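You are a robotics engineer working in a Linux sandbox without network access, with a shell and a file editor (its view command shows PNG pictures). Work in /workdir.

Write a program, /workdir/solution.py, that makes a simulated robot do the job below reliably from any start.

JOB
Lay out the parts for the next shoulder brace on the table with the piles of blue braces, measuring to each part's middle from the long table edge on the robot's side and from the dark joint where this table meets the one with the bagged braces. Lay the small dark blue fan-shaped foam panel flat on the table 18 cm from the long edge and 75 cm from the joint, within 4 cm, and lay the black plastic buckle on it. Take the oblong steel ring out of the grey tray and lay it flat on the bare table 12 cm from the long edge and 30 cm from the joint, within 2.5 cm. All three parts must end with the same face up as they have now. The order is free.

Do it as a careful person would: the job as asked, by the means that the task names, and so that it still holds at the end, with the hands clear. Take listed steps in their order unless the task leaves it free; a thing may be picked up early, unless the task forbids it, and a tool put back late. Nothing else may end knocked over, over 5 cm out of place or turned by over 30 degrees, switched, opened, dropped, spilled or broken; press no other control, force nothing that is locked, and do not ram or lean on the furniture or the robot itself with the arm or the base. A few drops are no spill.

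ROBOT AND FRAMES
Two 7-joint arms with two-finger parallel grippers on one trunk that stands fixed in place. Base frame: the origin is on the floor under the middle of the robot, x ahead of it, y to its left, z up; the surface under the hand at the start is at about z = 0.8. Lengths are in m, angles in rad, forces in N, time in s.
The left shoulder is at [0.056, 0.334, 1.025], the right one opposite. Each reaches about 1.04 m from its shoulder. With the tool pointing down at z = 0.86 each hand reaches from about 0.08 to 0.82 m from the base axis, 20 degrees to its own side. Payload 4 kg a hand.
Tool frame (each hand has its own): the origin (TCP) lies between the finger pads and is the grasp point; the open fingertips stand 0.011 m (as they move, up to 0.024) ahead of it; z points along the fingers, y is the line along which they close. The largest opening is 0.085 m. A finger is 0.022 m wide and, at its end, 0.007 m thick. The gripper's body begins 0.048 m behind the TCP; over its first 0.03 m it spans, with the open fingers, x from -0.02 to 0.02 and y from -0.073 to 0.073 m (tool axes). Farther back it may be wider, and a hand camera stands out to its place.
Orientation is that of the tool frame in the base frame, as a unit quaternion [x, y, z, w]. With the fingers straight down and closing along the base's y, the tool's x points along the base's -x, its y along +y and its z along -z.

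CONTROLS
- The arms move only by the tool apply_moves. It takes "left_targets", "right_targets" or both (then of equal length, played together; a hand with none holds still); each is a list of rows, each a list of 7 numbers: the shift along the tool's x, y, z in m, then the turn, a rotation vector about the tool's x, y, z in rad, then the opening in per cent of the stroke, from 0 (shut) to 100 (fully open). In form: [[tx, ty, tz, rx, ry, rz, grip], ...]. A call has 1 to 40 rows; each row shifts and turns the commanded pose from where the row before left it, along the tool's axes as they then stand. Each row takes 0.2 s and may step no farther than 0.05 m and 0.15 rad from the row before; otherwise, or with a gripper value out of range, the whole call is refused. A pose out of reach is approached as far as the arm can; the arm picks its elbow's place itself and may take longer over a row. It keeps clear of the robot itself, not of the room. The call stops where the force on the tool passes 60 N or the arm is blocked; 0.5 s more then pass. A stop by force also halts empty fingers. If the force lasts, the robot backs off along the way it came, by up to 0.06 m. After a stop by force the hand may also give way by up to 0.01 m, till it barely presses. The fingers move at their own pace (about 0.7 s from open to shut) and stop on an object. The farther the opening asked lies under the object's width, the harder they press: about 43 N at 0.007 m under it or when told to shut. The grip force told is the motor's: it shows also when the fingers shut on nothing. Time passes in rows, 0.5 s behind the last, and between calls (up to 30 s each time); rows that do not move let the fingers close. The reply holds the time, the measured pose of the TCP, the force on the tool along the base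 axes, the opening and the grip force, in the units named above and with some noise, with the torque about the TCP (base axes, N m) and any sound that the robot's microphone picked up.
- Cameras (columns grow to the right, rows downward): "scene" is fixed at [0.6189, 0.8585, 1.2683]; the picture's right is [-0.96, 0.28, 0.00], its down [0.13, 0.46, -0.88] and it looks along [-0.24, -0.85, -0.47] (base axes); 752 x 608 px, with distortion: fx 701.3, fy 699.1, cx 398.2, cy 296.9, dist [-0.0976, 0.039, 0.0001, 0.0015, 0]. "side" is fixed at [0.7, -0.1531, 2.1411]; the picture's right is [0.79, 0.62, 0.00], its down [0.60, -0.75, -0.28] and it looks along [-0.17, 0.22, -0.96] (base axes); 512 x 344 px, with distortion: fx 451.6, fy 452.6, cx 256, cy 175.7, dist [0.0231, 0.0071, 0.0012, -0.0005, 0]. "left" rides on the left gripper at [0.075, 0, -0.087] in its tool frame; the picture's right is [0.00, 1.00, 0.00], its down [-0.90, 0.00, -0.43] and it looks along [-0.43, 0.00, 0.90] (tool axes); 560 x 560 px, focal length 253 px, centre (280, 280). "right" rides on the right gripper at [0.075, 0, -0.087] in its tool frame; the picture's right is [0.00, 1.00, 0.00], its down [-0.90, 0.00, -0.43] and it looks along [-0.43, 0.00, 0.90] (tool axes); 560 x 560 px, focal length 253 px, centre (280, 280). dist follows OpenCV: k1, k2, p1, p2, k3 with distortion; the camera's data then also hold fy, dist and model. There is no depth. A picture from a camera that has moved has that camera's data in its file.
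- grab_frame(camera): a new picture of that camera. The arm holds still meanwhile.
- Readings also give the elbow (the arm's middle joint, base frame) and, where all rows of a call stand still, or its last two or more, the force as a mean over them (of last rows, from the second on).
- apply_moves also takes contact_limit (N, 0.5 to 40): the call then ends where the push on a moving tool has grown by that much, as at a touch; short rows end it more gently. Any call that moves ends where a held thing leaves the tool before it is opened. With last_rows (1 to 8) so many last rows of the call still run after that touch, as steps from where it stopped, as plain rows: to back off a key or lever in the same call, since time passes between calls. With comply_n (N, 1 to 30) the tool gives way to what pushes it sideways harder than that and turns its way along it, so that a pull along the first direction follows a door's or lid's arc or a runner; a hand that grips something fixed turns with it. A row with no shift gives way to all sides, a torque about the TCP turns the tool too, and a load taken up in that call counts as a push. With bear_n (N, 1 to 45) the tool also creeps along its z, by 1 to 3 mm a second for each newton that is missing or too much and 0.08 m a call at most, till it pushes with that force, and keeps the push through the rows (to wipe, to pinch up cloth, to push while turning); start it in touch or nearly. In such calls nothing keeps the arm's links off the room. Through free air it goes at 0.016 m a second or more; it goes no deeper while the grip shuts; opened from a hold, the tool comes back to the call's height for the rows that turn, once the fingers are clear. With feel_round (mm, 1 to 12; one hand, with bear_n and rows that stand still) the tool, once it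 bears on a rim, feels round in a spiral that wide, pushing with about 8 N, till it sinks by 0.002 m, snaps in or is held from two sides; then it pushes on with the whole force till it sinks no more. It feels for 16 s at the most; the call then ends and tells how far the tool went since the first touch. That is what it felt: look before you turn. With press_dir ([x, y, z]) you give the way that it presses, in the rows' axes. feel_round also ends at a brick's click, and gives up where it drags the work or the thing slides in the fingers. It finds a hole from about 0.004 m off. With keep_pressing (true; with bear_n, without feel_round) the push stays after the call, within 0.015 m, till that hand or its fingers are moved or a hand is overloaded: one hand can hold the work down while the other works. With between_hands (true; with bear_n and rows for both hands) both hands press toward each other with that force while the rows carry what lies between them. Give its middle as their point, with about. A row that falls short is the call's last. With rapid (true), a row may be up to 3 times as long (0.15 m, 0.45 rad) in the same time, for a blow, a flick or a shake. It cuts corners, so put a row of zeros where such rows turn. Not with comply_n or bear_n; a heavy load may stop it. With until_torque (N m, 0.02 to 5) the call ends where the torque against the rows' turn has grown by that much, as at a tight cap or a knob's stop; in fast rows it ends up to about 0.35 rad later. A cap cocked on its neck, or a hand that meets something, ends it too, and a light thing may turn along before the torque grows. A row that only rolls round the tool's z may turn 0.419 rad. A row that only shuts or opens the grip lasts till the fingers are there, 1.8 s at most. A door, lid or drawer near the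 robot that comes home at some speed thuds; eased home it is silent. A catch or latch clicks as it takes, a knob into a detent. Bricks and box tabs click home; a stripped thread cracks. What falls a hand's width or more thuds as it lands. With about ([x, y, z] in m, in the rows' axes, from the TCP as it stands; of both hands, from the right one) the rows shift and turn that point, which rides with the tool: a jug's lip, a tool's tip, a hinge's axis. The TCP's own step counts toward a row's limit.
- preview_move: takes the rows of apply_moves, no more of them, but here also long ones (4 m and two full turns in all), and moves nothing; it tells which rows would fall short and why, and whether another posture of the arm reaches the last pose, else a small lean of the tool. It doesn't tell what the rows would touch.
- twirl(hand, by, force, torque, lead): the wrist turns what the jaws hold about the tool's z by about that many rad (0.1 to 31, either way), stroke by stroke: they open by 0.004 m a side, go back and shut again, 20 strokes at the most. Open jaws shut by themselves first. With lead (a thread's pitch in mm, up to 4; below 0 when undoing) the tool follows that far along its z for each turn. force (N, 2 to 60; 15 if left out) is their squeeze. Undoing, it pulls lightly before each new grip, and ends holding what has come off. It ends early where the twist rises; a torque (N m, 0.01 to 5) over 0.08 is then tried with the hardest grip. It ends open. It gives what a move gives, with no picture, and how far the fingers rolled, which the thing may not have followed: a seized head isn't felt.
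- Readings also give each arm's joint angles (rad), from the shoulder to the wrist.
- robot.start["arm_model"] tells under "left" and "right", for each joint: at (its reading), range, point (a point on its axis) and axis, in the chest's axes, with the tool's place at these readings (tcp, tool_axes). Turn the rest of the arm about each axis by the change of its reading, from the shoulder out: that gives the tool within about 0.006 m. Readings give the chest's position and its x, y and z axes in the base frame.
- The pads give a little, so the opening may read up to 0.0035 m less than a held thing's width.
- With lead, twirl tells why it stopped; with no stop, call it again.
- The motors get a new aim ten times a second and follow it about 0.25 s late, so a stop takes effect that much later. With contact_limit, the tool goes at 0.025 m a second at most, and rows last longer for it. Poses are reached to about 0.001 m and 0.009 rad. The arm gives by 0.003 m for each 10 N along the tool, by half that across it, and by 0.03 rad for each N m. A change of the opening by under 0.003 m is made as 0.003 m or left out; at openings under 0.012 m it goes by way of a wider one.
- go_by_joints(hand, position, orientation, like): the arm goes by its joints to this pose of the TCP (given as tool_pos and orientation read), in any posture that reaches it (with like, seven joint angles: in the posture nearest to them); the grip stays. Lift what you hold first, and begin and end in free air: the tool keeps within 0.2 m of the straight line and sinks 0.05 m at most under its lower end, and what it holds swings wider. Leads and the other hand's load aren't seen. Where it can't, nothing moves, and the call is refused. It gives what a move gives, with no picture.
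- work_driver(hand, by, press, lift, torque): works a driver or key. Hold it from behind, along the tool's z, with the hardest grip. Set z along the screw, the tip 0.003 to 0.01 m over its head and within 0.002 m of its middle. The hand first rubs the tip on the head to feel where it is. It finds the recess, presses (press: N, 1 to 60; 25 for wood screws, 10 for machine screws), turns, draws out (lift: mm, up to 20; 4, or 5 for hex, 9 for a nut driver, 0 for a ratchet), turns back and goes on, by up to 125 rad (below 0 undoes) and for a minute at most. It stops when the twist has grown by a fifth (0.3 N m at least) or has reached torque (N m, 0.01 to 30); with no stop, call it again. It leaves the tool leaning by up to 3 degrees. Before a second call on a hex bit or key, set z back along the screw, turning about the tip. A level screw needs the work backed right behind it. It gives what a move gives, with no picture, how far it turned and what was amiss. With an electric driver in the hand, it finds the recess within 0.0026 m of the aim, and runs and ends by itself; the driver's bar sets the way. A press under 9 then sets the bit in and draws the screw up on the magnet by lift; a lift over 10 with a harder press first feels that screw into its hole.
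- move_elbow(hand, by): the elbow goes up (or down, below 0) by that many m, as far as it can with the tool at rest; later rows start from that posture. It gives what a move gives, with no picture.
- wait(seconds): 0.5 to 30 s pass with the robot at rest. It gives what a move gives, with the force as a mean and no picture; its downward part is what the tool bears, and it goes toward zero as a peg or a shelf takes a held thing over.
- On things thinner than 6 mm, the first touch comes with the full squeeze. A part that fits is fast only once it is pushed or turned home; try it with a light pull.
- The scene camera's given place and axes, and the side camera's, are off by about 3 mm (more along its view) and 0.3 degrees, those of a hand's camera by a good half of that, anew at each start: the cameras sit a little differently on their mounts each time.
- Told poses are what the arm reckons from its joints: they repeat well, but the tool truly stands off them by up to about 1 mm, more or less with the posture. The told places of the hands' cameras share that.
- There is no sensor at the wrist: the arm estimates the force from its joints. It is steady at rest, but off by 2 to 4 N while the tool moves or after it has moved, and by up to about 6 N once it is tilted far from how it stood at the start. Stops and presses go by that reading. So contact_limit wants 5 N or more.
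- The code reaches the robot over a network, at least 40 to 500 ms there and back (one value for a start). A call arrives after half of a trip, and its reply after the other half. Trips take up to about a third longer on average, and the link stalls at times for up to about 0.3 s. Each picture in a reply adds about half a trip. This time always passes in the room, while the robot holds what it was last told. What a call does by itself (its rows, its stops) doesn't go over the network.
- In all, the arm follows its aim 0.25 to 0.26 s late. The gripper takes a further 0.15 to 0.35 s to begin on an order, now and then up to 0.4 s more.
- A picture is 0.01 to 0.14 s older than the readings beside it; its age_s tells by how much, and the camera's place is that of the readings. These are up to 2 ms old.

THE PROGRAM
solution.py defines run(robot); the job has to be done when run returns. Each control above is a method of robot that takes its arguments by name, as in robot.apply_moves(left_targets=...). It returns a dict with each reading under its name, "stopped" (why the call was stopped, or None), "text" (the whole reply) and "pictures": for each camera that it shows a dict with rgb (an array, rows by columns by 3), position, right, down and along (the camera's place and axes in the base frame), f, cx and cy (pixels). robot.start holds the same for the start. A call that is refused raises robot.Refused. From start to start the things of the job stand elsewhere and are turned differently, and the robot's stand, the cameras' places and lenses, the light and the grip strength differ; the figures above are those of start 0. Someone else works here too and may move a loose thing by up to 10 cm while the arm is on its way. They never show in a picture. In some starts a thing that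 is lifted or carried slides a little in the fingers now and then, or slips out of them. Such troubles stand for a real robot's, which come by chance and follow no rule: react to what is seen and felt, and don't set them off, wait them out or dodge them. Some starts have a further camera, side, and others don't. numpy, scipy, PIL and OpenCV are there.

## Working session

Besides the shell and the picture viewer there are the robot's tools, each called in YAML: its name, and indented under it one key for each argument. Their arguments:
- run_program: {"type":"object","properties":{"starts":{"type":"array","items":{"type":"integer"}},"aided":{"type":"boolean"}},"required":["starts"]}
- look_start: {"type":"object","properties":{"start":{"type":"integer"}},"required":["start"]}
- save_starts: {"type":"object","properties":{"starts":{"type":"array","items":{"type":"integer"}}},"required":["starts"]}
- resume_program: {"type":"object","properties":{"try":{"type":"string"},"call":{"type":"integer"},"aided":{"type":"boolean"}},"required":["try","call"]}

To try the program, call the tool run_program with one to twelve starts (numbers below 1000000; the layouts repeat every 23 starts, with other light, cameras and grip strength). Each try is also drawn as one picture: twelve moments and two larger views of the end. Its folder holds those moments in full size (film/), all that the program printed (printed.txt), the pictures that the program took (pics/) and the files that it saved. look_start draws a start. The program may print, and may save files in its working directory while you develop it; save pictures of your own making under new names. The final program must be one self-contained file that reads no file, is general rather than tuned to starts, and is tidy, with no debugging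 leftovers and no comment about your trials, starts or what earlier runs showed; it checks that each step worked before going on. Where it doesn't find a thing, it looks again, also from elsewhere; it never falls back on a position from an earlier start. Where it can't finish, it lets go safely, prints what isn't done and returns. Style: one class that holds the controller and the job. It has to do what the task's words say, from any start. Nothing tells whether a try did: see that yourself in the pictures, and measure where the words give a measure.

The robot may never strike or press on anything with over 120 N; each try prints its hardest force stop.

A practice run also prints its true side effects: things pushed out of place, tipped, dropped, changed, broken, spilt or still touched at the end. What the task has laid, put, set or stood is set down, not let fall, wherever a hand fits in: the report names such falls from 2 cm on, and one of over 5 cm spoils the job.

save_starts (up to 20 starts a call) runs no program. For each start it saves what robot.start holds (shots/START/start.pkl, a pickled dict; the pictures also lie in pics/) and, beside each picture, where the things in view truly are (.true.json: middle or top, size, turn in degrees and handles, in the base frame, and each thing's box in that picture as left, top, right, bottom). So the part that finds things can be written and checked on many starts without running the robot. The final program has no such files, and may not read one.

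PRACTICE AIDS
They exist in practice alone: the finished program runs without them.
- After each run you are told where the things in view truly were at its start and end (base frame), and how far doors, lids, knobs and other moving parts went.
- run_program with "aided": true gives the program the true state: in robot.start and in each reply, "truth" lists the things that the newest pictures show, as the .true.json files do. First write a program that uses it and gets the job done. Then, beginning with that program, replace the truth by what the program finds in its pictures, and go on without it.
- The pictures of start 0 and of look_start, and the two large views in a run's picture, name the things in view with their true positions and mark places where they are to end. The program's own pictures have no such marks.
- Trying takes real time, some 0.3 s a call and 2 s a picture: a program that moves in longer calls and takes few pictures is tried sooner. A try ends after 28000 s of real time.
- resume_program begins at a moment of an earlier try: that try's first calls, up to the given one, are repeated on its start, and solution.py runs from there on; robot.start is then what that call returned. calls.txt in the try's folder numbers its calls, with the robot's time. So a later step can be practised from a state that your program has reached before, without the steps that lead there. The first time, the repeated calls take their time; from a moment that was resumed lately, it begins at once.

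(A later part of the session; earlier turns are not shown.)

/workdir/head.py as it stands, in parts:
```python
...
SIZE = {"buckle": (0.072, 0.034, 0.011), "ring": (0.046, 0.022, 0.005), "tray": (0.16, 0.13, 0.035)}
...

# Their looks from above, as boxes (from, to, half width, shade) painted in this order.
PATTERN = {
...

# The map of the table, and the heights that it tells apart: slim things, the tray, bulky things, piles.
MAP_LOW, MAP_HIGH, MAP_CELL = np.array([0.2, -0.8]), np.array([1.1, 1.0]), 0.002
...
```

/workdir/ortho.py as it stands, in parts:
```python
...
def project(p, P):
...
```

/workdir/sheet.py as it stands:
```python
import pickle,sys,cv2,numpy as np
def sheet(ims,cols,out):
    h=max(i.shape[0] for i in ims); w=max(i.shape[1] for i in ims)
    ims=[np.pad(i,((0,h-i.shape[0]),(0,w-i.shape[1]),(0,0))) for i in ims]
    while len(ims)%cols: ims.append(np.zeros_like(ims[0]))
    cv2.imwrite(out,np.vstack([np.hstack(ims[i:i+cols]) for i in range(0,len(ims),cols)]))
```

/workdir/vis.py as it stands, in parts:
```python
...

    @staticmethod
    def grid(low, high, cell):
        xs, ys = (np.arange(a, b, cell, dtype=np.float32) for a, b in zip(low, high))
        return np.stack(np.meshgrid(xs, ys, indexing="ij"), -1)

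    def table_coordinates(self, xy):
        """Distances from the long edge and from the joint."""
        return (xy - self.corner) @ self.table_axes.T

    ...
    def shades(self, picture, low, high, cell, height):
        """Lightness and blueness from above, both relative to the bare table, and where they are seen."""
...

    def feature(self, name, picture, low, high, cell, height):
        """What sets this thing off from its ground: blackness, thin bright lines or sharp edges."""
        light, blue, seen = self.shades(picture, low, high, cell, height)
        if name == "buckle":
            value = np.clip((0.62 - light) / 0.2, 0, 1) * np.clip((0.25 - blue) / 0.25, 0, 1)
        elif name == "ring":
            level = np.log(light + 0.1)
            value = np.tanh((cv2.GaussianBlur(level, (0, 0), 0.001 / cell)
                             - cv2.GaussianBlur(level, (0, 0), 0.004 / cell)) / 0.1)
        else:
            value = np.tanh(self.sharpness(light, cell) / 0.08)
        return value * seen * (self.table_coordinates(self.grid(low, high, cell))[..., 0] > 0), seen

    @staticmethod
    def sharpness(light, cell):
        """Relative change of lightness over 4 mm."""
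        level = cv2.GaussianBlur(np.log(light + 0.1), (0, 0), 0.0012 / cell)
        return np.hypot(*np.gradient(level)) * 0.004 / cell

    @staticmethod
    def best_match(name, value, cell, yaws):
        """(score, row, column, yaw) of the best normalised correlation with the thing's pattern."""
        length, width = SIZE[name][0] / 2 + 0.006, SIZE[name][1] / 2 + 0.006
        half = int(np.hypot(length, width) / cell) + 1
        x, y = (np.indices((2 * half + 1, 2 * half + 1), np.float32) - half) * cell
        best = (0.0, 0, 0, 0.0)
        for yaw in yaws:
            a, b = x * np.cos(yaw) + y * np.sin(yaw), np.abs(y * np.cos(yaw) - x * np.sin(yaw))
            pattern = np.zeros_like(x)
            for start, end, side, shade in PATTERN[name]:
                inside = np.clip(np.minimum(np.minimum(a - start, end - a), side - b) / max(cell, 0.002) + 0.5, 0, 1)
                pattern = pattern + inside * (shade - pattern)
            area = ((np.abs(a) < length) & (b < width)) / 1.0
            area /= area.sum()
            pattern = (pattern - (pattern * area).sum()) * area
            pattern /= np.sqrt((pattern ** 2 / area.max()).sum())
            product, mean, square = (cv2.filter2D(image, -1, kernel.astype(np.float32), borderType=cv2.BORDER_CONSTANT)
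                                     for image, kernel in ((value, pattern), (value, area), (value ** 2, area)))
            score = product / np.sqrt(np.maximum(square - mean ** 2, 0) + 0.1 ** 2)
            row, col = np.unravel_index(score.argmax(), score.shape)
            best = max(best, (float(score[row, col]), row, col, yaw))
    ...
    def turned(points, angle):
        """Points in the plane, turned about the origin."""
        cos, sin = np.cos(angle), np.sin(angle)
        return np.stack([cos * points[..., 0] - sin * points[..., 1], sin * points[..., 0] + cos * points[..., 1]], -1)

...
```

View /workdir/v/a.png

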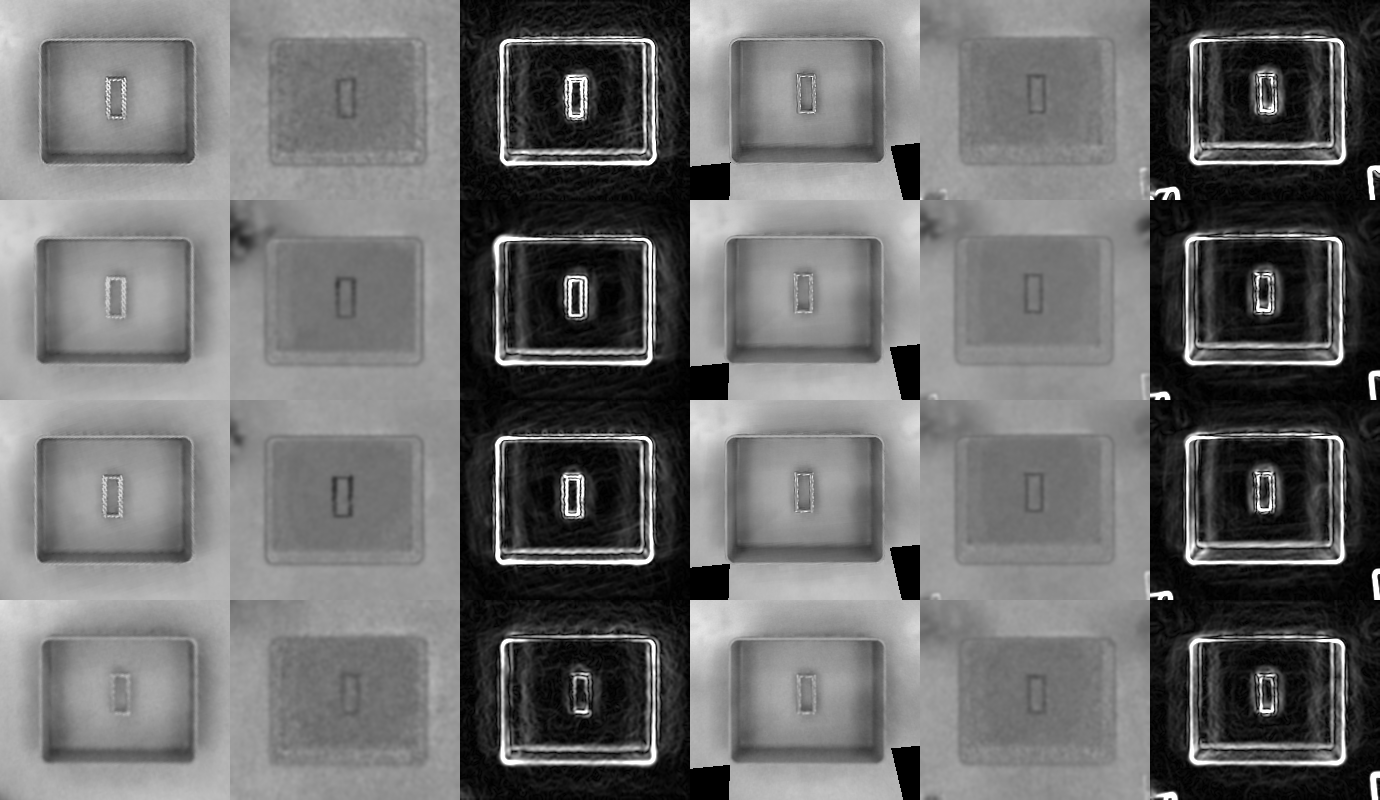

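```bash
cd /workdir; python3 - <<'E'
h=open('head.py').read()
a=h.index("# Their looks from above"); b=h.index("# The map of the table")
h=h[:a]+'''# Their rims as seen from above: length and width along the rim's middle, its height, the lengths of the
# pieces that are tested, the offsets to the ground they stand out from, a fair contrast and the search cell.
RIM = {
    "buckle": dict(size=(0.068, 0.028), rise=0.006, piece=0.020, beside=(0.008,), contrast=0.5, cell=0.002),
    "ring": dict(size=(0.0415, 0.0175), rise=0.003, piece=0.011, beside=(-0.004, 0.004), contrast=0.06, cell=0.0012),
    "tray": dict(size=(0.152, 0.122), rise=0.035, piece=0.040, beside=(0.010,), contrast=0.08, cell=0.002),
}
MIN_MATCH = 0.28

'''+h[b:]
open('head.py','w').write(h)
v=open('vis.py').read()
a=v.index("    def feature("); b=v.index("    @staticmethod\n    def turned(")
v=v[:a]+'''    def feature(self, name, picture, low, high, cell, height):
        """What sets a thing's rim off from its ground: blackness, lightness or a sharp edge."""
        light, blue, seen = self.shades(picture, low, high, cell, height)
        if name == "buckle":
            value = np.clip((0.65 - light) / 0.25, 0, 1) * np.clip((0.25 - blue) / 0.25, 0, 1)
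        elif name == "ring":
            value = np.log(light + 0.1)
        else:
            value = self.sharpness(light, cell)
        return value.astype(np.float32), seen & (self.table_coordinates(self.grid(low, high, cell))[..., 0] > 0)

    @staticmethod
    def sharpness(light, cell):
        """Relative change of lightness over 4 mm."""
        level = cv2.GaussianBlur(np.log(light + 0.1), (0, 0), 0.0012 / cell)
        return np.hypot(*np.gradient(level)) * 0.004 / cell

    @staticmethod
    def best_match(name, value, seen, cell, yaws):
        """(score, row, column, yaw) of the rectangle whose rim stands out best and most evenly all round."""
        rim = RIM[name]

        def shifted(image, by):
            return cv2.warpAffine(image, np.array([[1, 0, by[1] / cell], [0, 1, by[0] / cell]]), image.shape[::-1],
                                  flags=cv2.INTER_LINEAR | cv2.WARP_INVERSE_MAP, borderMode=cv2.BORDER_REPLICATE)

        half = int(rim["piece"] / 2 / cell) + 2
        offsets = (np.indices((2 * half + 1, 2 * half + 1)).transpose(1, 2, 0) - half) * cell
        best = (-1.0, 0, 0, 0.0)
        for yaw in yaws:
            pieces = []
            for angle, (length, width) in ((yaw, rim["size"]), (yaw + np.pi / 2, rim["size"][::-1])):
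                along, across = np.array([[np.cos(angle), np.sin(angle)], [-np.sin(angle), np.cos(angle)]])
                stroke = np.exp(-0.5 * (offsets @ across / 0.001) ** 2) * (np.abs(offsets @ along) < rim["piece"] / 2)
                line = cv2.filter2D(value, -1, (stroke / stroke.sum()).astype(np.float32))
                count = int(length / rim["piece"])
                for out in (across, -across):
                    contrast = line - np.max([shifted(line, out * offset) for offset in rim["beside"]], axis=0)
                    contrast *= seen / (np.abs(contrast) + np.float32(rim["contrast"]))
                    pieces += [shifted(contrast, out * width / 2 + along * (k - (count - 1) / 2) * rim["piece"])
                               for k in range(count)]
            mean = sum(pieces) / len(pieces)
            score = mean - np.sqrt(sum((piece - mean) ** 2 for piece in pieces) / len(pieces))
            row, col = np.unravel_index(score.argmax(), score.shape)
            best = max(best, (float(score[row, col]), row, col, yaw))
        return best

    def find_thing(self, name, picture, low, high, ground=None):
        """The place of the buckle, the ring or the tray within a window of the picture, or None."""
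        rise, cell = RIM[name]["rise"], RIM[name]["cell"]
        value, seen = self.feature(name, picture, low, high, cell, rise + (ground or 0.0))
        _, row, col, yaw = self.best_match(name, value, seen, cell, np.arange(0, np.pi, np.pi / 24))
        xy = low + cell * np.array([row, col])
        if ground is None:
            ground = 0.0 if name == "tray" else self.ground_at(xy)
        cell, margin = cell / 2, 0.7 * SIZE[name][0] + 0.01
        value, seen = self.feature(name, picture, xy - margin, xy + margin, cell, rise + ground)
        score, row, col, yaw = self.best_match(name, value, seen, cell, yaw + np.arange(-5, 6) * 0.022)
        place = np.array([*(xy - margin + cell * np.array([row, col])), yaw])
        self.last_score = score, 1, place
        return place if score > MIN_MATCH else None

'''+v[b:]
open('vis.py','w').write(v)
E
cat > ev.sh <<'E'
for w in "$@"; do python3 evalvis.py $w > v/$w.txt; echo $w; grep -c TRUE v/$w.txt; grep TRUE v/$w.txt | sort -k4 -g | head -8; echo; grep false v/$w.txt | sort -k4 -g | tail -4; done
E
(bash ev.sh ring > v/e1.txt &  bash ev.sh buckle tray > v/e2.txt; wait); cat v/e1.txt v/e2.txt;  grep -h "4buckle" v/buckle.txt; grep -h "[56]ring" v/ring.txt v/tray.txt
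```

```text
ring
30
11 0survey TRUE  0.37 1 [-1.8  2.6] 2.5 1.59
8 5ring TRUE  0.56 1 [2.4 2.5] 2.5 1.04
0 5ring TRUE  0.59 1 [2.6 2.9] 2.5 1.04
7 5ring TRUE  0.59 1 [2.  2.8] 1.3 0.95
11 5ring TRUE  0.61 1 [0.  2.5] 2.5 1.1
2 5ring TRUE  0.61 1 [ 2.6 -1.2] 1.3 1.01
1 5ring TRUE  0.62 1 [ 1.4 -0.5] 1.3 1.05
11 6ring TRUE  0.62 1 [0.5 2. ] -1.3 0.65

8 2survey false 0.21 1 [111.  457.7] 48.7 1.6
3 2survey false 0.22 1 [413.6 703.9] 63.7 1.6
7 2survey false 0.24 1 [162.8 416.1] -38.8 1.5
8 1survey false 0.24 1 [330.6 509.9] -57.5 1.73
buckle
50
8 1survey TRUE  0.34 1 [1.6 0.7] -1.0 0.64
8 startleft TRUE  0.36 1 [3.6 2.2] 0.2 0.37
9 startleft TRUE  0.45 1 [-2.4 -0.2] 1.3 0.42
2 1survey TRUE  0.47 1 [-4.4 -3.4] 1.0 0.64
1 1survey TRUE  0.53 1 [ 0.6 -0.3] 1.0 0.63
2 startleft TRUE  0.53 1 [-4.4 -2.5] 1.0 0.4
0 1survey TRUE  0.54 1 [ 1.6 -1.8] 0.2 0.66
0 2survey TRUE  0.55 1 [1.6 0.6] 0.2 0.63

8 2survey false 0.26 1 [188.6 132.5] -22.3 0.65
25 startright false 0.27 1 [  58.6 -783.4] -85.2 0.38
7 1survey false 0.27 1 [ 152.6 -441.9] 79.5 0.64
21 startright false 0.28 1 [-151.4 -667.1] -78.0 0.38
tray
22
7 7ring TRUE  0.05 1 [-3.6 -4.4] -5.0 0.4
11 7ring TRUE  0.07 1 [-4.9 -4.9] -5.0 0.47
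0 7ring TRUE  0.1 1 [-5.  -1.1] -7.5 0.44
2 7ring TRUE  0.11 1 [-2.9 -4.6] -6.2 0.41
24 startright TRUE  0.11 1 [-3.   5.6] -1.3 0.69
10 startright TRUE  0.18 1 [-10.   2.] -1.3 0.77
3 5ring TRUE  0.5 1 [-5.  -0.2] 0.0 0.51
5 5ring TRUE  0.51 1 [-3.  -0.7] 1.3 0.51

5 1survey false 0.19 1 [446.  423.9] 23.7 0.79
5 startright false 0.21 1 [-17.    1.7] -2.5 0.69
21 startright false 0.3 1 [-14.   28.3] 0.0 0.56
25 startright false 0.34 1 [-13.  24.] 0.0 0.56
0 4buckle TRUE  0.64 1 [ 1.5 -1.1] -1.0 0.31
1 4buckle TRUE  0.65 1 [-1.4  0.5] 1.0 0.24
11 4buckle TRUE  0.62 1 [-3.2  1.4] -0.8 0.32
2 4buckle TRUE  0.64 1 [-3.4 -1.6] -0.3 0.24
3 4buckle TRUE  0.6 1 [1.8 0.9] 0.2 0.31
5 4buckle TRUE  0.64 1 [-4.2 -1.7] -1.5 0.32
7 4buckle TRUE  0.64 1 [1.5 3. ] -0.5 0.18
8 4buckle TRUE  0.6 1 [ 1.5 -0.7] -1.0 0.18
0 5ring TRUE  0.59 1 [2.6 2.9] 2.5 1.04
0 6ring TRUE  0.66 1 [1.4 2.5] -1.3 0.65
1 5ring TRUE  0.62 1 [ 1.4 -0.5] 1.3 1.05
1 6ring TRUE  0.66 1 [ 2.  -0.9] -1.3 0.65
11 5ring TRUE  0.61 1 [0.  2.5] 2.5 1.1
11 6ring TRUE  0.62 1 [0.5 2. ] -1.3 0.65
2 5ring TRUE  0.61 1 [ 2.6 -1.2] 1.3 1.01
2 6ring TRUE  0.71 1 [ 3.2 -0.9] 1.3 0.64
3 5ring TRUE  0.64 1 [-1.6  1.2] 1.3 1.01
3 6ring TRUE  0.7 1 [-1.6  0.7] -2.5 0.64
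5 5ring TRUE  0.63 1 [0.8 0.3] 1.3 0.93
5 6ring TRUE  0.68 1 [ 0.8 -0.7] -2.5 0.57
7 5ring TRUE  0.59 1 [2.  2.8] 1.3 0.95
7 6ring TRUE  0.64 1 [2.  2.3] 0.0 0.61
8 5ring TRUE  0.56 1 [2.4 2.5] 2.5 1.04
8 6ring TRUE  0.68 1 [2.6 2.1] -2.5 0.62
0 5ring TRUE  0.63 1 [-1.   1.9] 1.3 0.58
0 6ring false 0.14 1 [  6.  -11.5] -87.5 0.51
1 5ring TRUE  0.52 1 [-2.  -1.7] 1.3 0.52
1 6ring false 0.14 1 [  6.  -15.3] -88.7 0.43
11 5ring TRUE  0.59 1 [-3.   1.5] 1.3 0.6
11 6ring false 0.15 1 [  5.7 -12.4] -87.5 0.51
2 5ring TRUE  0.58 1 [-1.  -2.2] 1.3 0.53
2 6ring false 0.12 1 [  8.  -16.7] -87.5 0.44
3 5ring TRUE  0.5 1 [-5.  -0.2] 0.0 0.51
3 6ring false 0.12 1 [-42.    0.5] 0.0 0.46
5 5ring TRUE  0.51 1 [-3.  -0.7] 1.3 0.51
5 6ring false 0.11 1 [-39.   -0.7] 0.0 0.45
7 5ring TRUE  0.56 1 [-2.   2.6] 1.3 0.5
7 6ring false 0.14 1 [  7.  -12.5] -87.5 0.44
8 5ring TRUE  0.59 1 [-1.   1.7] 1.3 0.53
8 6ring false 0.12 1 [  6.6 -12.9] -87.5 0.44
```

```bash
cd /workdir; python3 - <<'E'
import pickle,cv2,numpy as np,json
from ortho import project
from sheet import sheet
ims=[]
def side(p,tcp,ax):
    a=np.arange(-.13,.13,.0005); z=np.arange(.22,-.04,-.0005)
    Z,A=np.meshgrid(z,a,indexing='ij')
    P=np.array(tcp)+A[...,None]*np.array(ax)+Z[...,None]*np.array([0,0,1.])
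    uv=np.nan_to_num(project(p,P)).astype(np.float32)-.5
    im=cv2.remap(p['rgb'],uv[...,0],uv[...,1],cv2.INTER_CUBIC)[:,:,::-1]
    im=(255*(im/255.)**.6).astype(np.uint8).copy()
    im[0::40,::4]=(0,0,255); im[::4,20::40]=(0,0,255); im[440,::2]=(0,255,0); im[::2,260]=(0,255,0)
    return im
d=pickle.load(open('shots/4/start.pkl','rb')); ims.append(side(d['pictures']['scene'],d['left_tool_pos'],[0,1,0]))
d=pickle.load(open('shots/8/start.pkl','rb')); ims.append(side(d['pictures']['scene'],d['right_tool_pos'],[1,0,0]))
d=pickle.load(open('shots/2/start.pkl','rb')); ims.append(side(d['pictures']['scene'],d['left_tool_pos'],[1,0,0]))
sheet(ims,3,'v/a.png')
E
```

```text
(no output)
```

View /workdir/v/a.png

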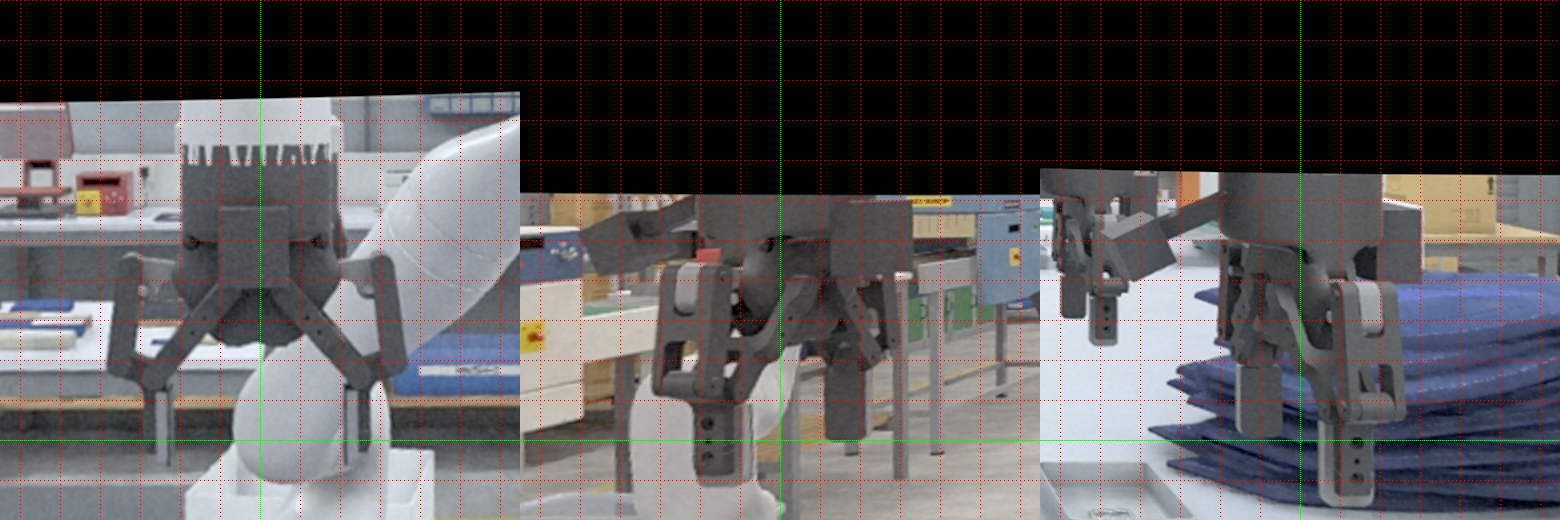

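```bash
cd /workdir && ls && cat head.py && cat vis.py
```

```text
ctl.py
ev.sh
evalvis.py
exp1.py
exp2.py
exp3.py
exp4.py
head.py
m.py
mont.py
ortho.py
pics
runs
sheet.py
shots
solution.py
start0
tab.py
v
vis.py
"""Lays out the foam panel, the buckle and the steel ring for the next shoulder brace.

Everything is found in the hand cameras' pictures, rectified onto the table top.
The floppy panel is slid to its place under two fingertips, so that it stays flat and
face up. The buckle and the ring are gripped from above and set down by touch.

A tool pose is [x, y, z, heading, tilt]: heading is the way the hand camera looks, and
tilt leans the fingers that way. A part's place is [x, y, yaw].
"""
import cv2
import numpy as np
from scipy import ndimage
from scipy.spatial.transform import Rotation

HANDS = ("left", "right")

# The job: distance from the long edge, distance from the joint, and the miss that is accepted.
PANEL_GOAL, PANEL_MISS = (0.18, 0.75), 0.012
RING_GOAL, RING_MISS = (0.12, 0.30), 0.010
BUCKLE_MISS = 0.03

# The things: length, width and height.
SIZE = {"buckle": (0.072, 0.034, 0.011), "ring": (0.046, 0.022, 0.005), "tray": (0.16, 0.13, 0.035)}
TRAY_FLOOR = 0.004
PANEL_AREA, PANEL_THICKNESS = 0.026, 0.008
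TRIM = 0.02  # the shiny strip along the table's edges

# Their rims as seen from above: length and width along the rim's middle, its height, the lengths of the
# pieces that are tested, the offsets to the ground they stand out from, a fair contrast and the search cell.
RIM = {
    "buckle": dict(size=(0.068, 0.028), rise=0.006, piece=0.020, beside=(0.008,), contrast=0.5, cell=0.002),
    "ring": dict(size=(0.0415, 0.0175), rise=0.003, piece=0.011, beside=(-0.004, 0.004), contrast=0.06, cell=0.0012),
    "tray": dict(size=(0.152, 0.122), rise=0.035, piece=0.040, beside=(0.010,), contrast=0.08, cell=0.002),
}
MIN_MATCH = 0.28

# The map of the table, and the heights that it tells apart: slim things, the tray, bulky things, piles.
MAP_LOW, MAP_HIGH, MAP_CELL = np.array([0.2, -0.8]), np.array([1.1, 1.0]), 0.002
LEVELS = np.array([0.022, 0.038, 0.056, 0.32])

STROKE = 0.085

    # ------------------------------------------------------------------ pictures

    def rectify(self, picture, low, high, cell, height):
        """The picture seen from straight above on a level plane, and where the hand doesn't hide it."""
        xs, ys = (np.arange(a, b, cell, dtype=np.float32) for a, b in zip(low, high))
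        eye = np.asarray(picture["position"], float)
        drop = self.table_z + height - eye[2]
        u, v, depth = (np.float32(axis[0]) * (xs[:, None] - np.float32(eye[0]))
                       + np.float32(axis[1]) * (ys[None, :] - np.float32(eye[1])) + np.float32(axis[2] * drop)
                       for axis in (picture["right"], picture["down"], picture["along"]))
        u, v = u / np.maximum(depth, 1e-3), v / np.maximum(depth, 1e-3)
        col, row = u * picture["f"] + picture["cx"] - 0.5, v * picture["f"] + picture["cy"] - 0.5
        rgb = picture["rgb"].astype(np.float32)
        shrink = cell * picture["f"] / abs(drop)
        if shrink > 1.2:
            rgb = cv2.GaussianBlur(rgb, (0, 0), 0.4 * shrink)
        between_fingers = (np.abs(u) < picture["opening"] / 0.28) & (v < 0.6)
        seen = ((depth > 0.02) & (depth < 3 * abs(drop)) & ((v < 0.065) | between_fingers)
                & (col > 1) & (col < rgb.shape[1] - 2) & (row > 1))
        top = cv2.remap(rgb, col.astype(np.float32), row.astype(np.float32), cv2.INTER_LINEAR,
                        borderMode=cv2.BORDER_REPLICATE)
        return top + 4, seen

    @staticmethod
    def grid(low, high, cell):
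        xs, ys = (np.arange(a, b, cell, dtype=np.float32) for a, b in zip(low, high))
        return np.stack(np.meshgrid(xs, ys, indexing="ij"), -1)

    def table_coordinates(self, xy):
        """Distances from the long edge and from the joint."""
        return (xy - self.corner) @ self.table_axes.T

    def table_point(self, from_edge, from_joint):
        return self.corner + np.array([from_edge, from_joint]) @ self.table_axes

    def shades(self, picture, low, high, cell, height):
        """Lightness and blueness from above, both relative to the bare table, and where they are seen."""
        if "table" not in picture:
            foot = np.asarray(picture["position"][:2])
            top, seen = self.rectify(picture, foot - 0.35, foot + 0.35, 0.005, 0.0)
            colours = top[seen & (self.table_coordinates(self.grid(foot - 0.35, foot + 0.35, 0.005))[..., 0] > TRIM)]
            light = colours.sum(1)
            picture["table"] = np.median(colours[light > 0.6 * np.percentile(light, 95)], axis=0)
        top, seen = self.rectify(picture, low, high, cell, height)
        top /= picture["table"]
        return top.mean(2), np.log(top[..., 2] / top[..., 0]), seen

    @staticmethod
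    def window(picture, height_over_table):
        """The part of the map that a picture shows sharply enough to find things in."""
        foot, radius = np.asarray(picture["position"][:2]), 0.1 + height_over_table
        return np.maximum(foot - radius, MAP_LOW), np.minimum(foot + radius, MAP_HIGH)

    @staticmethod
    def disc(diameter, cell):
        size = int(round(diameter / cell)) | 1
        return cv2.getStructuringElement(cv2.MORPH_ELLIPSE, (size, size))

    def find_table(self, picture):
        """Sets the table's frame from the long edge and the joint; tells whether both were seen."""
        cell = 0.001
        foot = np.asarray(picture["position"][:2])
        low, high = foot - [0.25, 0.4], foot + [0.3, 0.4]
        top, seen = self.rectify(picture, low, high, cell, 0.0)
        light = cv2.GaussianBlur(top.mean(2), (0, 0), 1.0) / np.median(top.mean(2)[seen])
        light[~seen] = np.nan

        def median_along(image, slope):
            rows, cols = np.indices(image.shape)
            moved = rows + np.round(slope * (cols - image.shape[1] / 2)).astype(int)
            lines = image[np.clip(moved, 0, len(image) - 1), cols][:, ::5]
            lines[np.isfinite(lines).sum(1) < 0.2 / (5 * cell)] = 0
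            return np.nanmedian(lines, axis=1)

        # The edge is the farthest long step from dark to light: from the floor onto the table's trim.
        step = np.roll(light, -2, 0) - np.roll(light, 2, 0)
        slopes = np.arange(-0.12, 0.121, 0.004)
        steps = np.array([median_along(step, slope) for slope in slopes])
        strong = np.flatnonzero(steps.max(0) > max(0.12, 0.4 * steps.max()))
        if not len(strong):
            return False
        first = max(strong[-1] - 8, 0)
        near = steps[:, first:strong[-1] + 1]
        weight = np.maximum(near - 0.9 * near.max(), 0)
        slope = weight.sum(1) @ slopes / weight.sum()
        row = first + weight.sum(0) @ np.arange(near.shape[1]) / weight.sum()
        on_edge = low + cell * np.array([row, light.shape[1] / 2])
        inward = np.array([1, -slope]) / np.hypot(1, slope)
        along = np.array([-inward[1], inward[0]])

        # The joint is a long dark line square to it, light on both sides.
        groove = np.minimum(np.roll(light, 9, 1), np.roll(light, -9, 1)) - light
        groove[:int(row + TRIM / cell)] = np.nan
        grooves = median_along(groove.T, -slope)
        if grooves.max() < 0.3:
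            return False
        weight = np.maximum(grooves - 0.7 * grooves.max(), 0) * (np.abs(np.arange(len(grooves)) - grooves.argmax()) < 10)
        on_joint = low + cell * np.array([light.shape[0] / 2, weight @ np.arange(len(grooves)) / weight.sum()])
        self.corner = on_edge + along * ((on_joint - on_edge) @ along)
        self.table_axes = np.array([inward, -np.sign(self.corner @ along) * along])
        return True

    def panel_mask(self, picture, low, high):
        light, blue, seen = self.shades(picture, low, high, MAP_CELL, 0.7 * PANEL_THICKNESS)
        blue = cv2.GaussianBlur(blue, (0, 0), 1.0)
        over_table = self.table_coordinates(self.grid(low, high, MAP_CELL))[..., 0] > 0.004
        dark = seen & (light < 0.5)
        navy = dark & (blue > 0.12)
        return navy, dark & (over_table | navy), seen

    def find_panel(self, picture):
        """The panel's outline: a wholly seen, convex, dark blue patch of the right area."""
        low, high = self.window(picture, picture["position"][2] - self.table_z)
        navy, dark, seen = self.panel_mask(picture, low, high)
        dark = cv2.morphologyEx(dark.astype(np.uint8), cv2.MORPH_OPEN, self.disc(0.006, MAP_CELL))
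        cores = cv2.morphologyEx(navy.astype(np.uint8), cv2.MORPH_OPEN, self.disc(0.014, MAP_CELL))
        cores = cv2.morphologyEx(cores, cv2.MORPH_CLOSE, self.disc(0.05, MAP_CELL))
        patches = dark & cv2.dilate(cores, self.disc(0.03, MAP_CELL))
        hidden = ~cv2.erode(seen.astype(np.uint8), self.disc(0.006, MAP_CELL), borderValue=0).astype(bool)
        for contour in cv2.findContours(patches, cv2.RETR_EXTERNAL, cv2.CHAIN_APPROX_NONE)[0]:
            hull = cv2.convexHull(contour)
            area = cv2.contourArea(hull)
            if (0.8 < area * MAP_CELL ** 2 / PANEL_AREA < 1.2 and cv2.contourArea(contour) > 0.9 * area
                    and not hidden[contour[:, 0, 1], contour[:, 0, 0]].any()):
                return low + MAP_CELL * hull[:, 0, ::-1]
        return None

    def feature(self, name, picture, low, high, cell, height):
        """What sets a thing's rim off from its ground: blackness, lightness or a sharp edge."""
        light, blue, seen = self.shades(picture, low, high, cell, height)
        if name == "buckle":
            value = np.clip((0.65 - light) / 0.25, 0, 1) * np.clip((0.25 - blue) / 0.25, 0, 1)
        elif name == "ring":
            value = np.log(light + 0.1)
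        else:
            value = self.sharpness(light, cell)
        return value.astype(np.float32), seen & (self.table_coordinates(self.grid(low, high, cell))[..., 0] > 0)

    @staticmethod
    def sharpness(light, cell):
        """Relative change of lightness over 4 mm."""
        level = cv2.GaussianBlur(np.log(light + 0.1), (0, 0), 0.0012 / cell)
        return np.hypot(*np.gradient(level)) * 0.004 / cell

    @staticmethod
    def best_match(name, value, seen, cell, yaws):
        """(score, row, column, yaw) of the rectangle whose rim stands out best and most evenly all round."""
        rim = RIM[name]

        def shifted(image, by):
            return cv2.warpAffine(image, np.array([[1, 0, by[1] / cell], [0, 1, by[0] / cell]]), image.shape[::-1],
                                  flags=cv2.INTER_LINEAR | cv2.WARP_INVERSE_MAP, borderMode=cv2.BORDER_REPLICATE)

        half = int(rim["piece"] / 2 / cell) + 2
        offsets = (np.indices((2 * half + 1, 2 * half + 1)).transpose(1, 2, 0) - half) * cell
        best = (-1.0, 0, 0, 0.0)
        for yaw in yaws:
            pieces = []
            for angle, (length, width) in ((yaw, rim["size"]), (yaw + np.pi / 2, rim["size"][::-1])):
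                along, across = np.array([[np.cos(angle), np.sin(angle)], [-np.sin(angle), np.cos(angle)]])
                stroke = np.exp(-0.5 * (offsets @ across / 0.001) ** 2) * (np.abs(offsets @ along) < rim["piece"] / 2)
                line = cv2.filter2D(value, -1, (stroke / stroke.sum()).astype(np.float32))
                count = int(length / rim["piece"])
                for out in (across, -across):
                    contrast = line - np.max([shifted(line, out * offset) for offset in rim["beside"]], axis=0)
                    contrast *= seen / (np.abs(contrast) + np.float32(rim["contrast"]))
                    pieces += [shifted(contrast, out * width / 2 + along * (k - (count - 1) / 2) * rim["piece"])
                               for k in range(count)]
            mean = sum(pieces) / len(pieces)
            score = mean - np.sqrt(sum((piece - mean) ** 2 for piece in pieces) / len(pieces))
            row, col = np.unravel_index(score.argmax(), score.shape)
            best = max(best, (float(score[row, col]), row, col, yaw))
        return best

    def find_thing(self, name, picture, low, high, ground=None):
        """The place of the buckle, the ring or the tray within a window of the picture, or None."""
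        rise, cell = RIM[name]["rise"], RIM[name]["cell"]
        value, seen = self.feature(name, picture, low, high, cell, rise + (ground or 0.0))
        _, row, col, yaw = self.best_match(name, value, seen, cell, np.arange(0, np.pi, np.pi / 24))
        xy = low + cell * np.array([row, col])
        if ground is None:
            ground = 0.0 if name == "tray" else self.ground_at(xy)
        cell, margin = cell / 2, 0.7 * SIZE[name][0] + 0.01
        value, seen = self.feature(name, picture, xy - margin, xy + margin, cell, rise + ground)
        score, row, col, yaw = self.best_match(name, value, seen, cell, yaw + np.arange(-5, 6) * 0.022)
        place = np.array([*(xy - margin + cell * np.array([row, col])), yaw])
        self.last_score = score, 1, place
        return place if score > MIN_MATCH else None

    @staticmethod
    def turned(points, angle):
        """Points in the plane, turned about the origin."""
        cos, sin = np.cos(angle), np.sin(angle)
        return np.stack([cos * points[..., 0] - sin * points[..., 1], sin * points[..., 0] + cos * points[..., 1]], -1)

    def outline(self, name, place):
        """Points round the rim of a thing."""
        corners = np.array([[1, 1], [-1, 1], [-1, -1], [1, -1], [1, 1]]) * SIZE[name][:2] / 2
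        rim = np.concatenate([np.linspace(a, b, 6, endpoint=False) for a, b in zip(corners, corners[1:])])
        return place[:2] + self.turned(rim, place[2])
```

```bash
cd /workdir && cat ctl.py && cat exp4.py && cat evalvis.py && cat ortho.py && cat m.py sheet.py
```

```text
import numpy as np, cv2
from scipy.spatial.transform import Rotation as Rot

def down(yaw=0.0, tilt=0.0):
    "yaw: heading of the way the camera looks; tilt: fingers lean that way"
    return Rot.from_euler('z',yaw)*Rot.from_euler('y',np.pi-tilt)

class C:
    def __init__(s, robot):
        s.robot=robot; s.last=robot.start
        s.pos={h:np.array(s.last[h+'_tool_pos']) for h in('left','right')}
        s.rot={h:Rot.from_quat(s.last[h+'_orientation']) for h in('left','right')}
        s.grip={h:100. for h in('left','right')}
    def rows(s,h,p,R,grip=None,step=0.04,turn=0.14):
        p0,R0=s.pos[h],s.rot[h]
        rv=(R0.inv()*R).as_rotvec()
        n=max(1,int(np.ceil(max(np.linalg.norm(p-p0)/step,np.linalg.norm(rv)/turn))))
        g=s.grip[h] if grip is None else grip
        out=[]
        for i in range(n):
            Ri=R0*Rot.from_rotvec(rv*i/n)
            out.append([*map(float,Ri.inv().apply((p-p0)/n)),*map(float,rv/n),float(g)])
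        return out
    def go(s,h,p=None,R=None,grip=None,step=0.04,tag='',**kw):
        p=s.pos[h] if p is None else np.array(p,float); R=s.rot[h] if R is None else R
        rows=s.rows(h,p,R,grip,step)
        for i in range(0,len(rows),40):
            r=s.robot.apply_moves(**{h+'_targets':rows[i:i+40]},**kw)
            if r['stopped']: break
        if grip is not None: s.grip[h]=grip
        s.last=r
        s.pos[h]=np.array(r[h+'_tool_pos']); s.rot[h]=Rot.from_quat(r[h+'_orientation'])
        if tag or np.linalg.norm(s.pos[h]-p)>0.004: print(tag,h,'t',r['t'],'aim',np.round(p,4),'at',r[h+'_tool_pos'],'F',r[h+'_wrist_force'],'w',r[h+'_width'],'gf',r[h+'_gripper_force'],'stop',r['stopped'],list(r.get('pictures',{})))
        return r
    def truth(s,name,r=None):
        r=r or s.last
        t=r['truth']
        if isinstance(t,dict): t=t['things']
        for a in t:
            if a['name']==name: return a
import pickle
def run(robot):
    c=C(robot); log=[]
    def snap(h,tag):
        m=robot.apply_moves(**{h+'_targets':[[0,0,0,0,0,0,c.grip[h]]]})
        r=robot.grab_frame(camera=h); c.last=r
        log.append(dict(tag=tag,hand=h,pic=r['pictures'][h],truth=r['truth'],width=m[h+'_width']))
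        pass
        return r
    T={a['name']:a for a in robot.start['truth']}
    def upd(r):
        for a in r['truth']: T[a['name']]=a
    c.go('right',[0.56,-0.28,1.12],down(0.3)); upd(snap('right','survey'))
    c.go('left',[0.57,0.22,1.13],down(0)); upd(snap('left','survey'))
    c.go('left',[0.57,0.52,1.13],down(0)); upd(snap('left','survey'))
    b=T['buckle']; p=np.array(b['centre'][:2]); d=p-[0.056,0.334]; hd=np.arctan2(d[1],d[0])
    tilt=0.35 if np.linalg.norm(d)>0.66 else 0
    c.go('left',[*p,0.91],down(hd,tilt)); upd(snap('left','buckle'))
    c.go('left',[*p,0.87],down(hd,tilt),grip=66); upd(snap('left','buckle'))
    c.go('left',[0.45,0.45,1.05],down(0),grip=100)
    p=np.array(T['strap ring']['centre'][:2])
    c.go('right',[*p,0.98],down(0.1)); upd(snap('right','ring'))
    c.go('right',[*p,0.90],down(0.1),grip=48); upd(snap('right','ring'))
    c.go('right',[*p,0.86],down(0.1)); upd(snap('right','ring'))
    c.go('right',[*p,0.95],down(0.1))
    if abs(T['buckle']['centre'][0]-0.671)<0.001:
        c.go('right',[0.6,-0.1,0.95]); c.go('right',[0.6,-0.1,0.84])
        for g in (100,90,80,66,55,40,26,12,0):
            c.go('right',[0.6,-0.1,0.832],grip=g)
            c.go('right',[0.6,-0.1,0.80],step=0.002,contact_limit=6,tag='TOUCH')
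            snap('right','cal')
            c.go('right',[0.6,-0.1,0.832])
        c.go('right',[0.6,-0.1,0.95])
    pickle.dump(log,open('log.pkl','wb'))
import pickle, json, glob, sys, time, numpy as np, cv2
src=open('head.py').read()+"\nclass J:\n    table_z=0.8\n    def ground_at(self,xy): return self.g(xy)\n"+open('vis.py').read()
exec(src)
def views():
    for f in sorted(glob.glob('runs/007_*/log.pkl')):
        s=int(f.split('start')[1].split('/')[0])
        for i,e in enumerate(pickle.load(open(f,'rb'))[:8]):
            p=e['pic']; p['opening']=e['width']; yield s,f'{i}{e["tag"]}',p,{a['name']:a for a in e['truth']}
    for s in range(26):
        d=pickle.load(open(f'shots/{s}/start.pkl','rb'))
        for c in('left','right'):
            p=d['pictures'][c]; p['opening']=.085
            yield s,'start'+c,p,{a['name']:a for a in json.load(open(f'shots/{s}/pics/000_{c}.true.json'))['things']}
def frame(s):
    T={}
    for f in glob.glob(f'shots/{s%23}/pics/*.true.json'):
        for t in json.load(open(f))['things']: T[t['name']]=t
    c=T['empty grey tray']['centre']; return np.array([c[0]-0.2,c[1]+0.98]),T
if __name__=='__main__':
  what=sys.argv[1]
  for s,tag,p,T in views():
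    j=J(); corner,T0=frame(s); j.corner=corner; j.table_axes=np.array([[1.,0],[0,-1]])
    tr=np.array(T0['empty grey tray']['centre'][:2]); j.g=lambda xy:0.004*(np.abs(xy-tr)<[.065,.08]).all()
    t=time.time()
    if what=='table':
        if tag not in('2survey','1survey','startleft'): continue
        ok=j.find_table(p)
        if ok or tag=='2survey': print(s,tag,ok,np.round((j.corner-corner)*1000,1),np.round(j.table_axes[0],4),round(time.time()-t,2))
    elif what=='panel':
        o=j.find_panel(p)
        if o is not None:
            m=cv2.moments(o.astype(np.float32)); c=np.array([m['m10'],m['m01']])/m['m00']; a=T0['foam panel']
            print(s,tag,round(m['m00'],4),np.round(J.turned(c-a['centre'][:2],-np.radians(a['yaw']))*1000,1),end=' | ')
    else:
        n={'buckle':'buckle','ring':'strap ring','tray':'empty grey tray'}[what]
        lo,hi=j.window(p,p['position'][2]-0.8)
        r=j.find_thing(what,p,lo,hi); sc,vis,pl=j.last_score
        a=T.get(n,T0[n]); e=(pl[:2]-a['centre'][:2])*1000; dy=(np.degrees(pl[2])-a['yaw']+(90 if what=='tray' else 0)+90)%180-90
        print(s,tag,'TRUE ' if np.hypot(*e)<12 else 'false',round(sc,2),round(vis,2),np.round(e,1),round(dy,1),round(time.time()-t,2))
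import pickle, json, glob, sys, cv2, numpy as np
def project(p, P):
    d=P-np.asarray(p['position'])
    x=d@np.asarray(p['right']); y=d@np.asarray(p['down']); z=d@np.asarray(p['along'])
    z=np.where(z>1e-3,z,np.nan)
    x=x/z;y=y/z
    if p.get('dist') is not None:
        k1,k2,p1,p2,k3=p['dist']; r2=x*x+y*y
        g=1+k1*r2+k2*r2*r2+k3*r2**3
        x,y=x*g+2*p1*x*y+p2*(r2+2*x*x), y*g+p1*(r2+2*y*y)+2*p2*x*y
    return np.stack([p['cx']+p['f']*x, p['cy']+p.get('fy',p['f'])*y],-1)
def ortho(p,x0,x1,y0,y1,res,z=0.8):
    xs=np.arange(x0,x1,res); ys=np.arange(y0,y1,res)
    X,Y=np.meshgrid(xs,ys,indexing='ij')
    uv=np.nan_to_num(project(p,np.stack([X,Y,np.full_like(X,z)],-1)),nan=-10).astype(np.float32)-0.5
    return cv2.remap(p['rgb'],uv[...,0],uv[...,1],cv2.INTER_CUBIC)
if __name__=='__main__':
    s=int(sys.argv[1])
    d=pickle.load(open(f'shots/{s}/start.pkl','rb'))
    ims=[]
    for c in ['left','right','side']:
        im=ortho(d['pictures'][c],0.25,1.0,-0.6,0.9,0.0015)[:,:,::-1].copy()
        for x in np.arange(0.25,1.0,0.1):
            r=int(round((x-0.25)/0.0015)); im[r,::6]=(0,0,255); cv2.putText(im,f'{x:.2f}',(0,r+12),0,0.4,(0,255,255))
        for y in np.arange(-0.6,0.9,0.1):
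            r=int(round((y+0.6)/0.0015)); im[::6,r]=(0,0,255); cv2.putText(im,f'{y:.1f}',(r,25),0,0.4,(0,255,255))
        ims.append(im)
    cv2.imwrite('v/o.png',np.vstack(ims))
import sys, cv2, numpy as np
# m.py out cols width files...
out,cols,w=sys.argv[1],int(sys.argv[2]),int(sys.argv[3])
ims=[]
for f in sys.argv[4:]:
    im=cv2.imread(f); im=cv2.resize(im,(w,int(w*im.shape[0]/im.shape[1])),interpolation=cv2.INTER_AREA if w<im.shape[1] else cv2.INTER_CUBIC)
    cv2.putText(im,'/'.join(f.split('/')[-3::2])[-34:],(3,14),0,0.45,(0,255,255),1); ims.append(im)
h=max(i.shape[0] for i in ims)
ims=[np.pad(i,((0,h-i.shape[0]),(0,0),(0,0))) for i in ims]
while len(ims)%cols: ims.append(np.zeros_like(ims[0]))
cv2.imwrite(out,np.vstack([np.hstack(ims[i:i+cols]) for i in range(0,len(ims),cols)]))
import pickle,sys,cv2,numpy as np
def sheet(ims,cols,out):
    h=max(i.shape[0] for i in ims); w=max(i.shape[1] for i in ims)
    ims=[np.pad(i,((0,h-i.shape[0]),(0,w-i.shape[1]),(0,0))) for i in ims]
    while len(ims)%cols: ims.append(np.zeros_like(ims[0]))
    cv2.imwrite(out,np.vstack([np.hstack(ims[i:i+cols]) for i in range(0,len(ims),cols)]))
```

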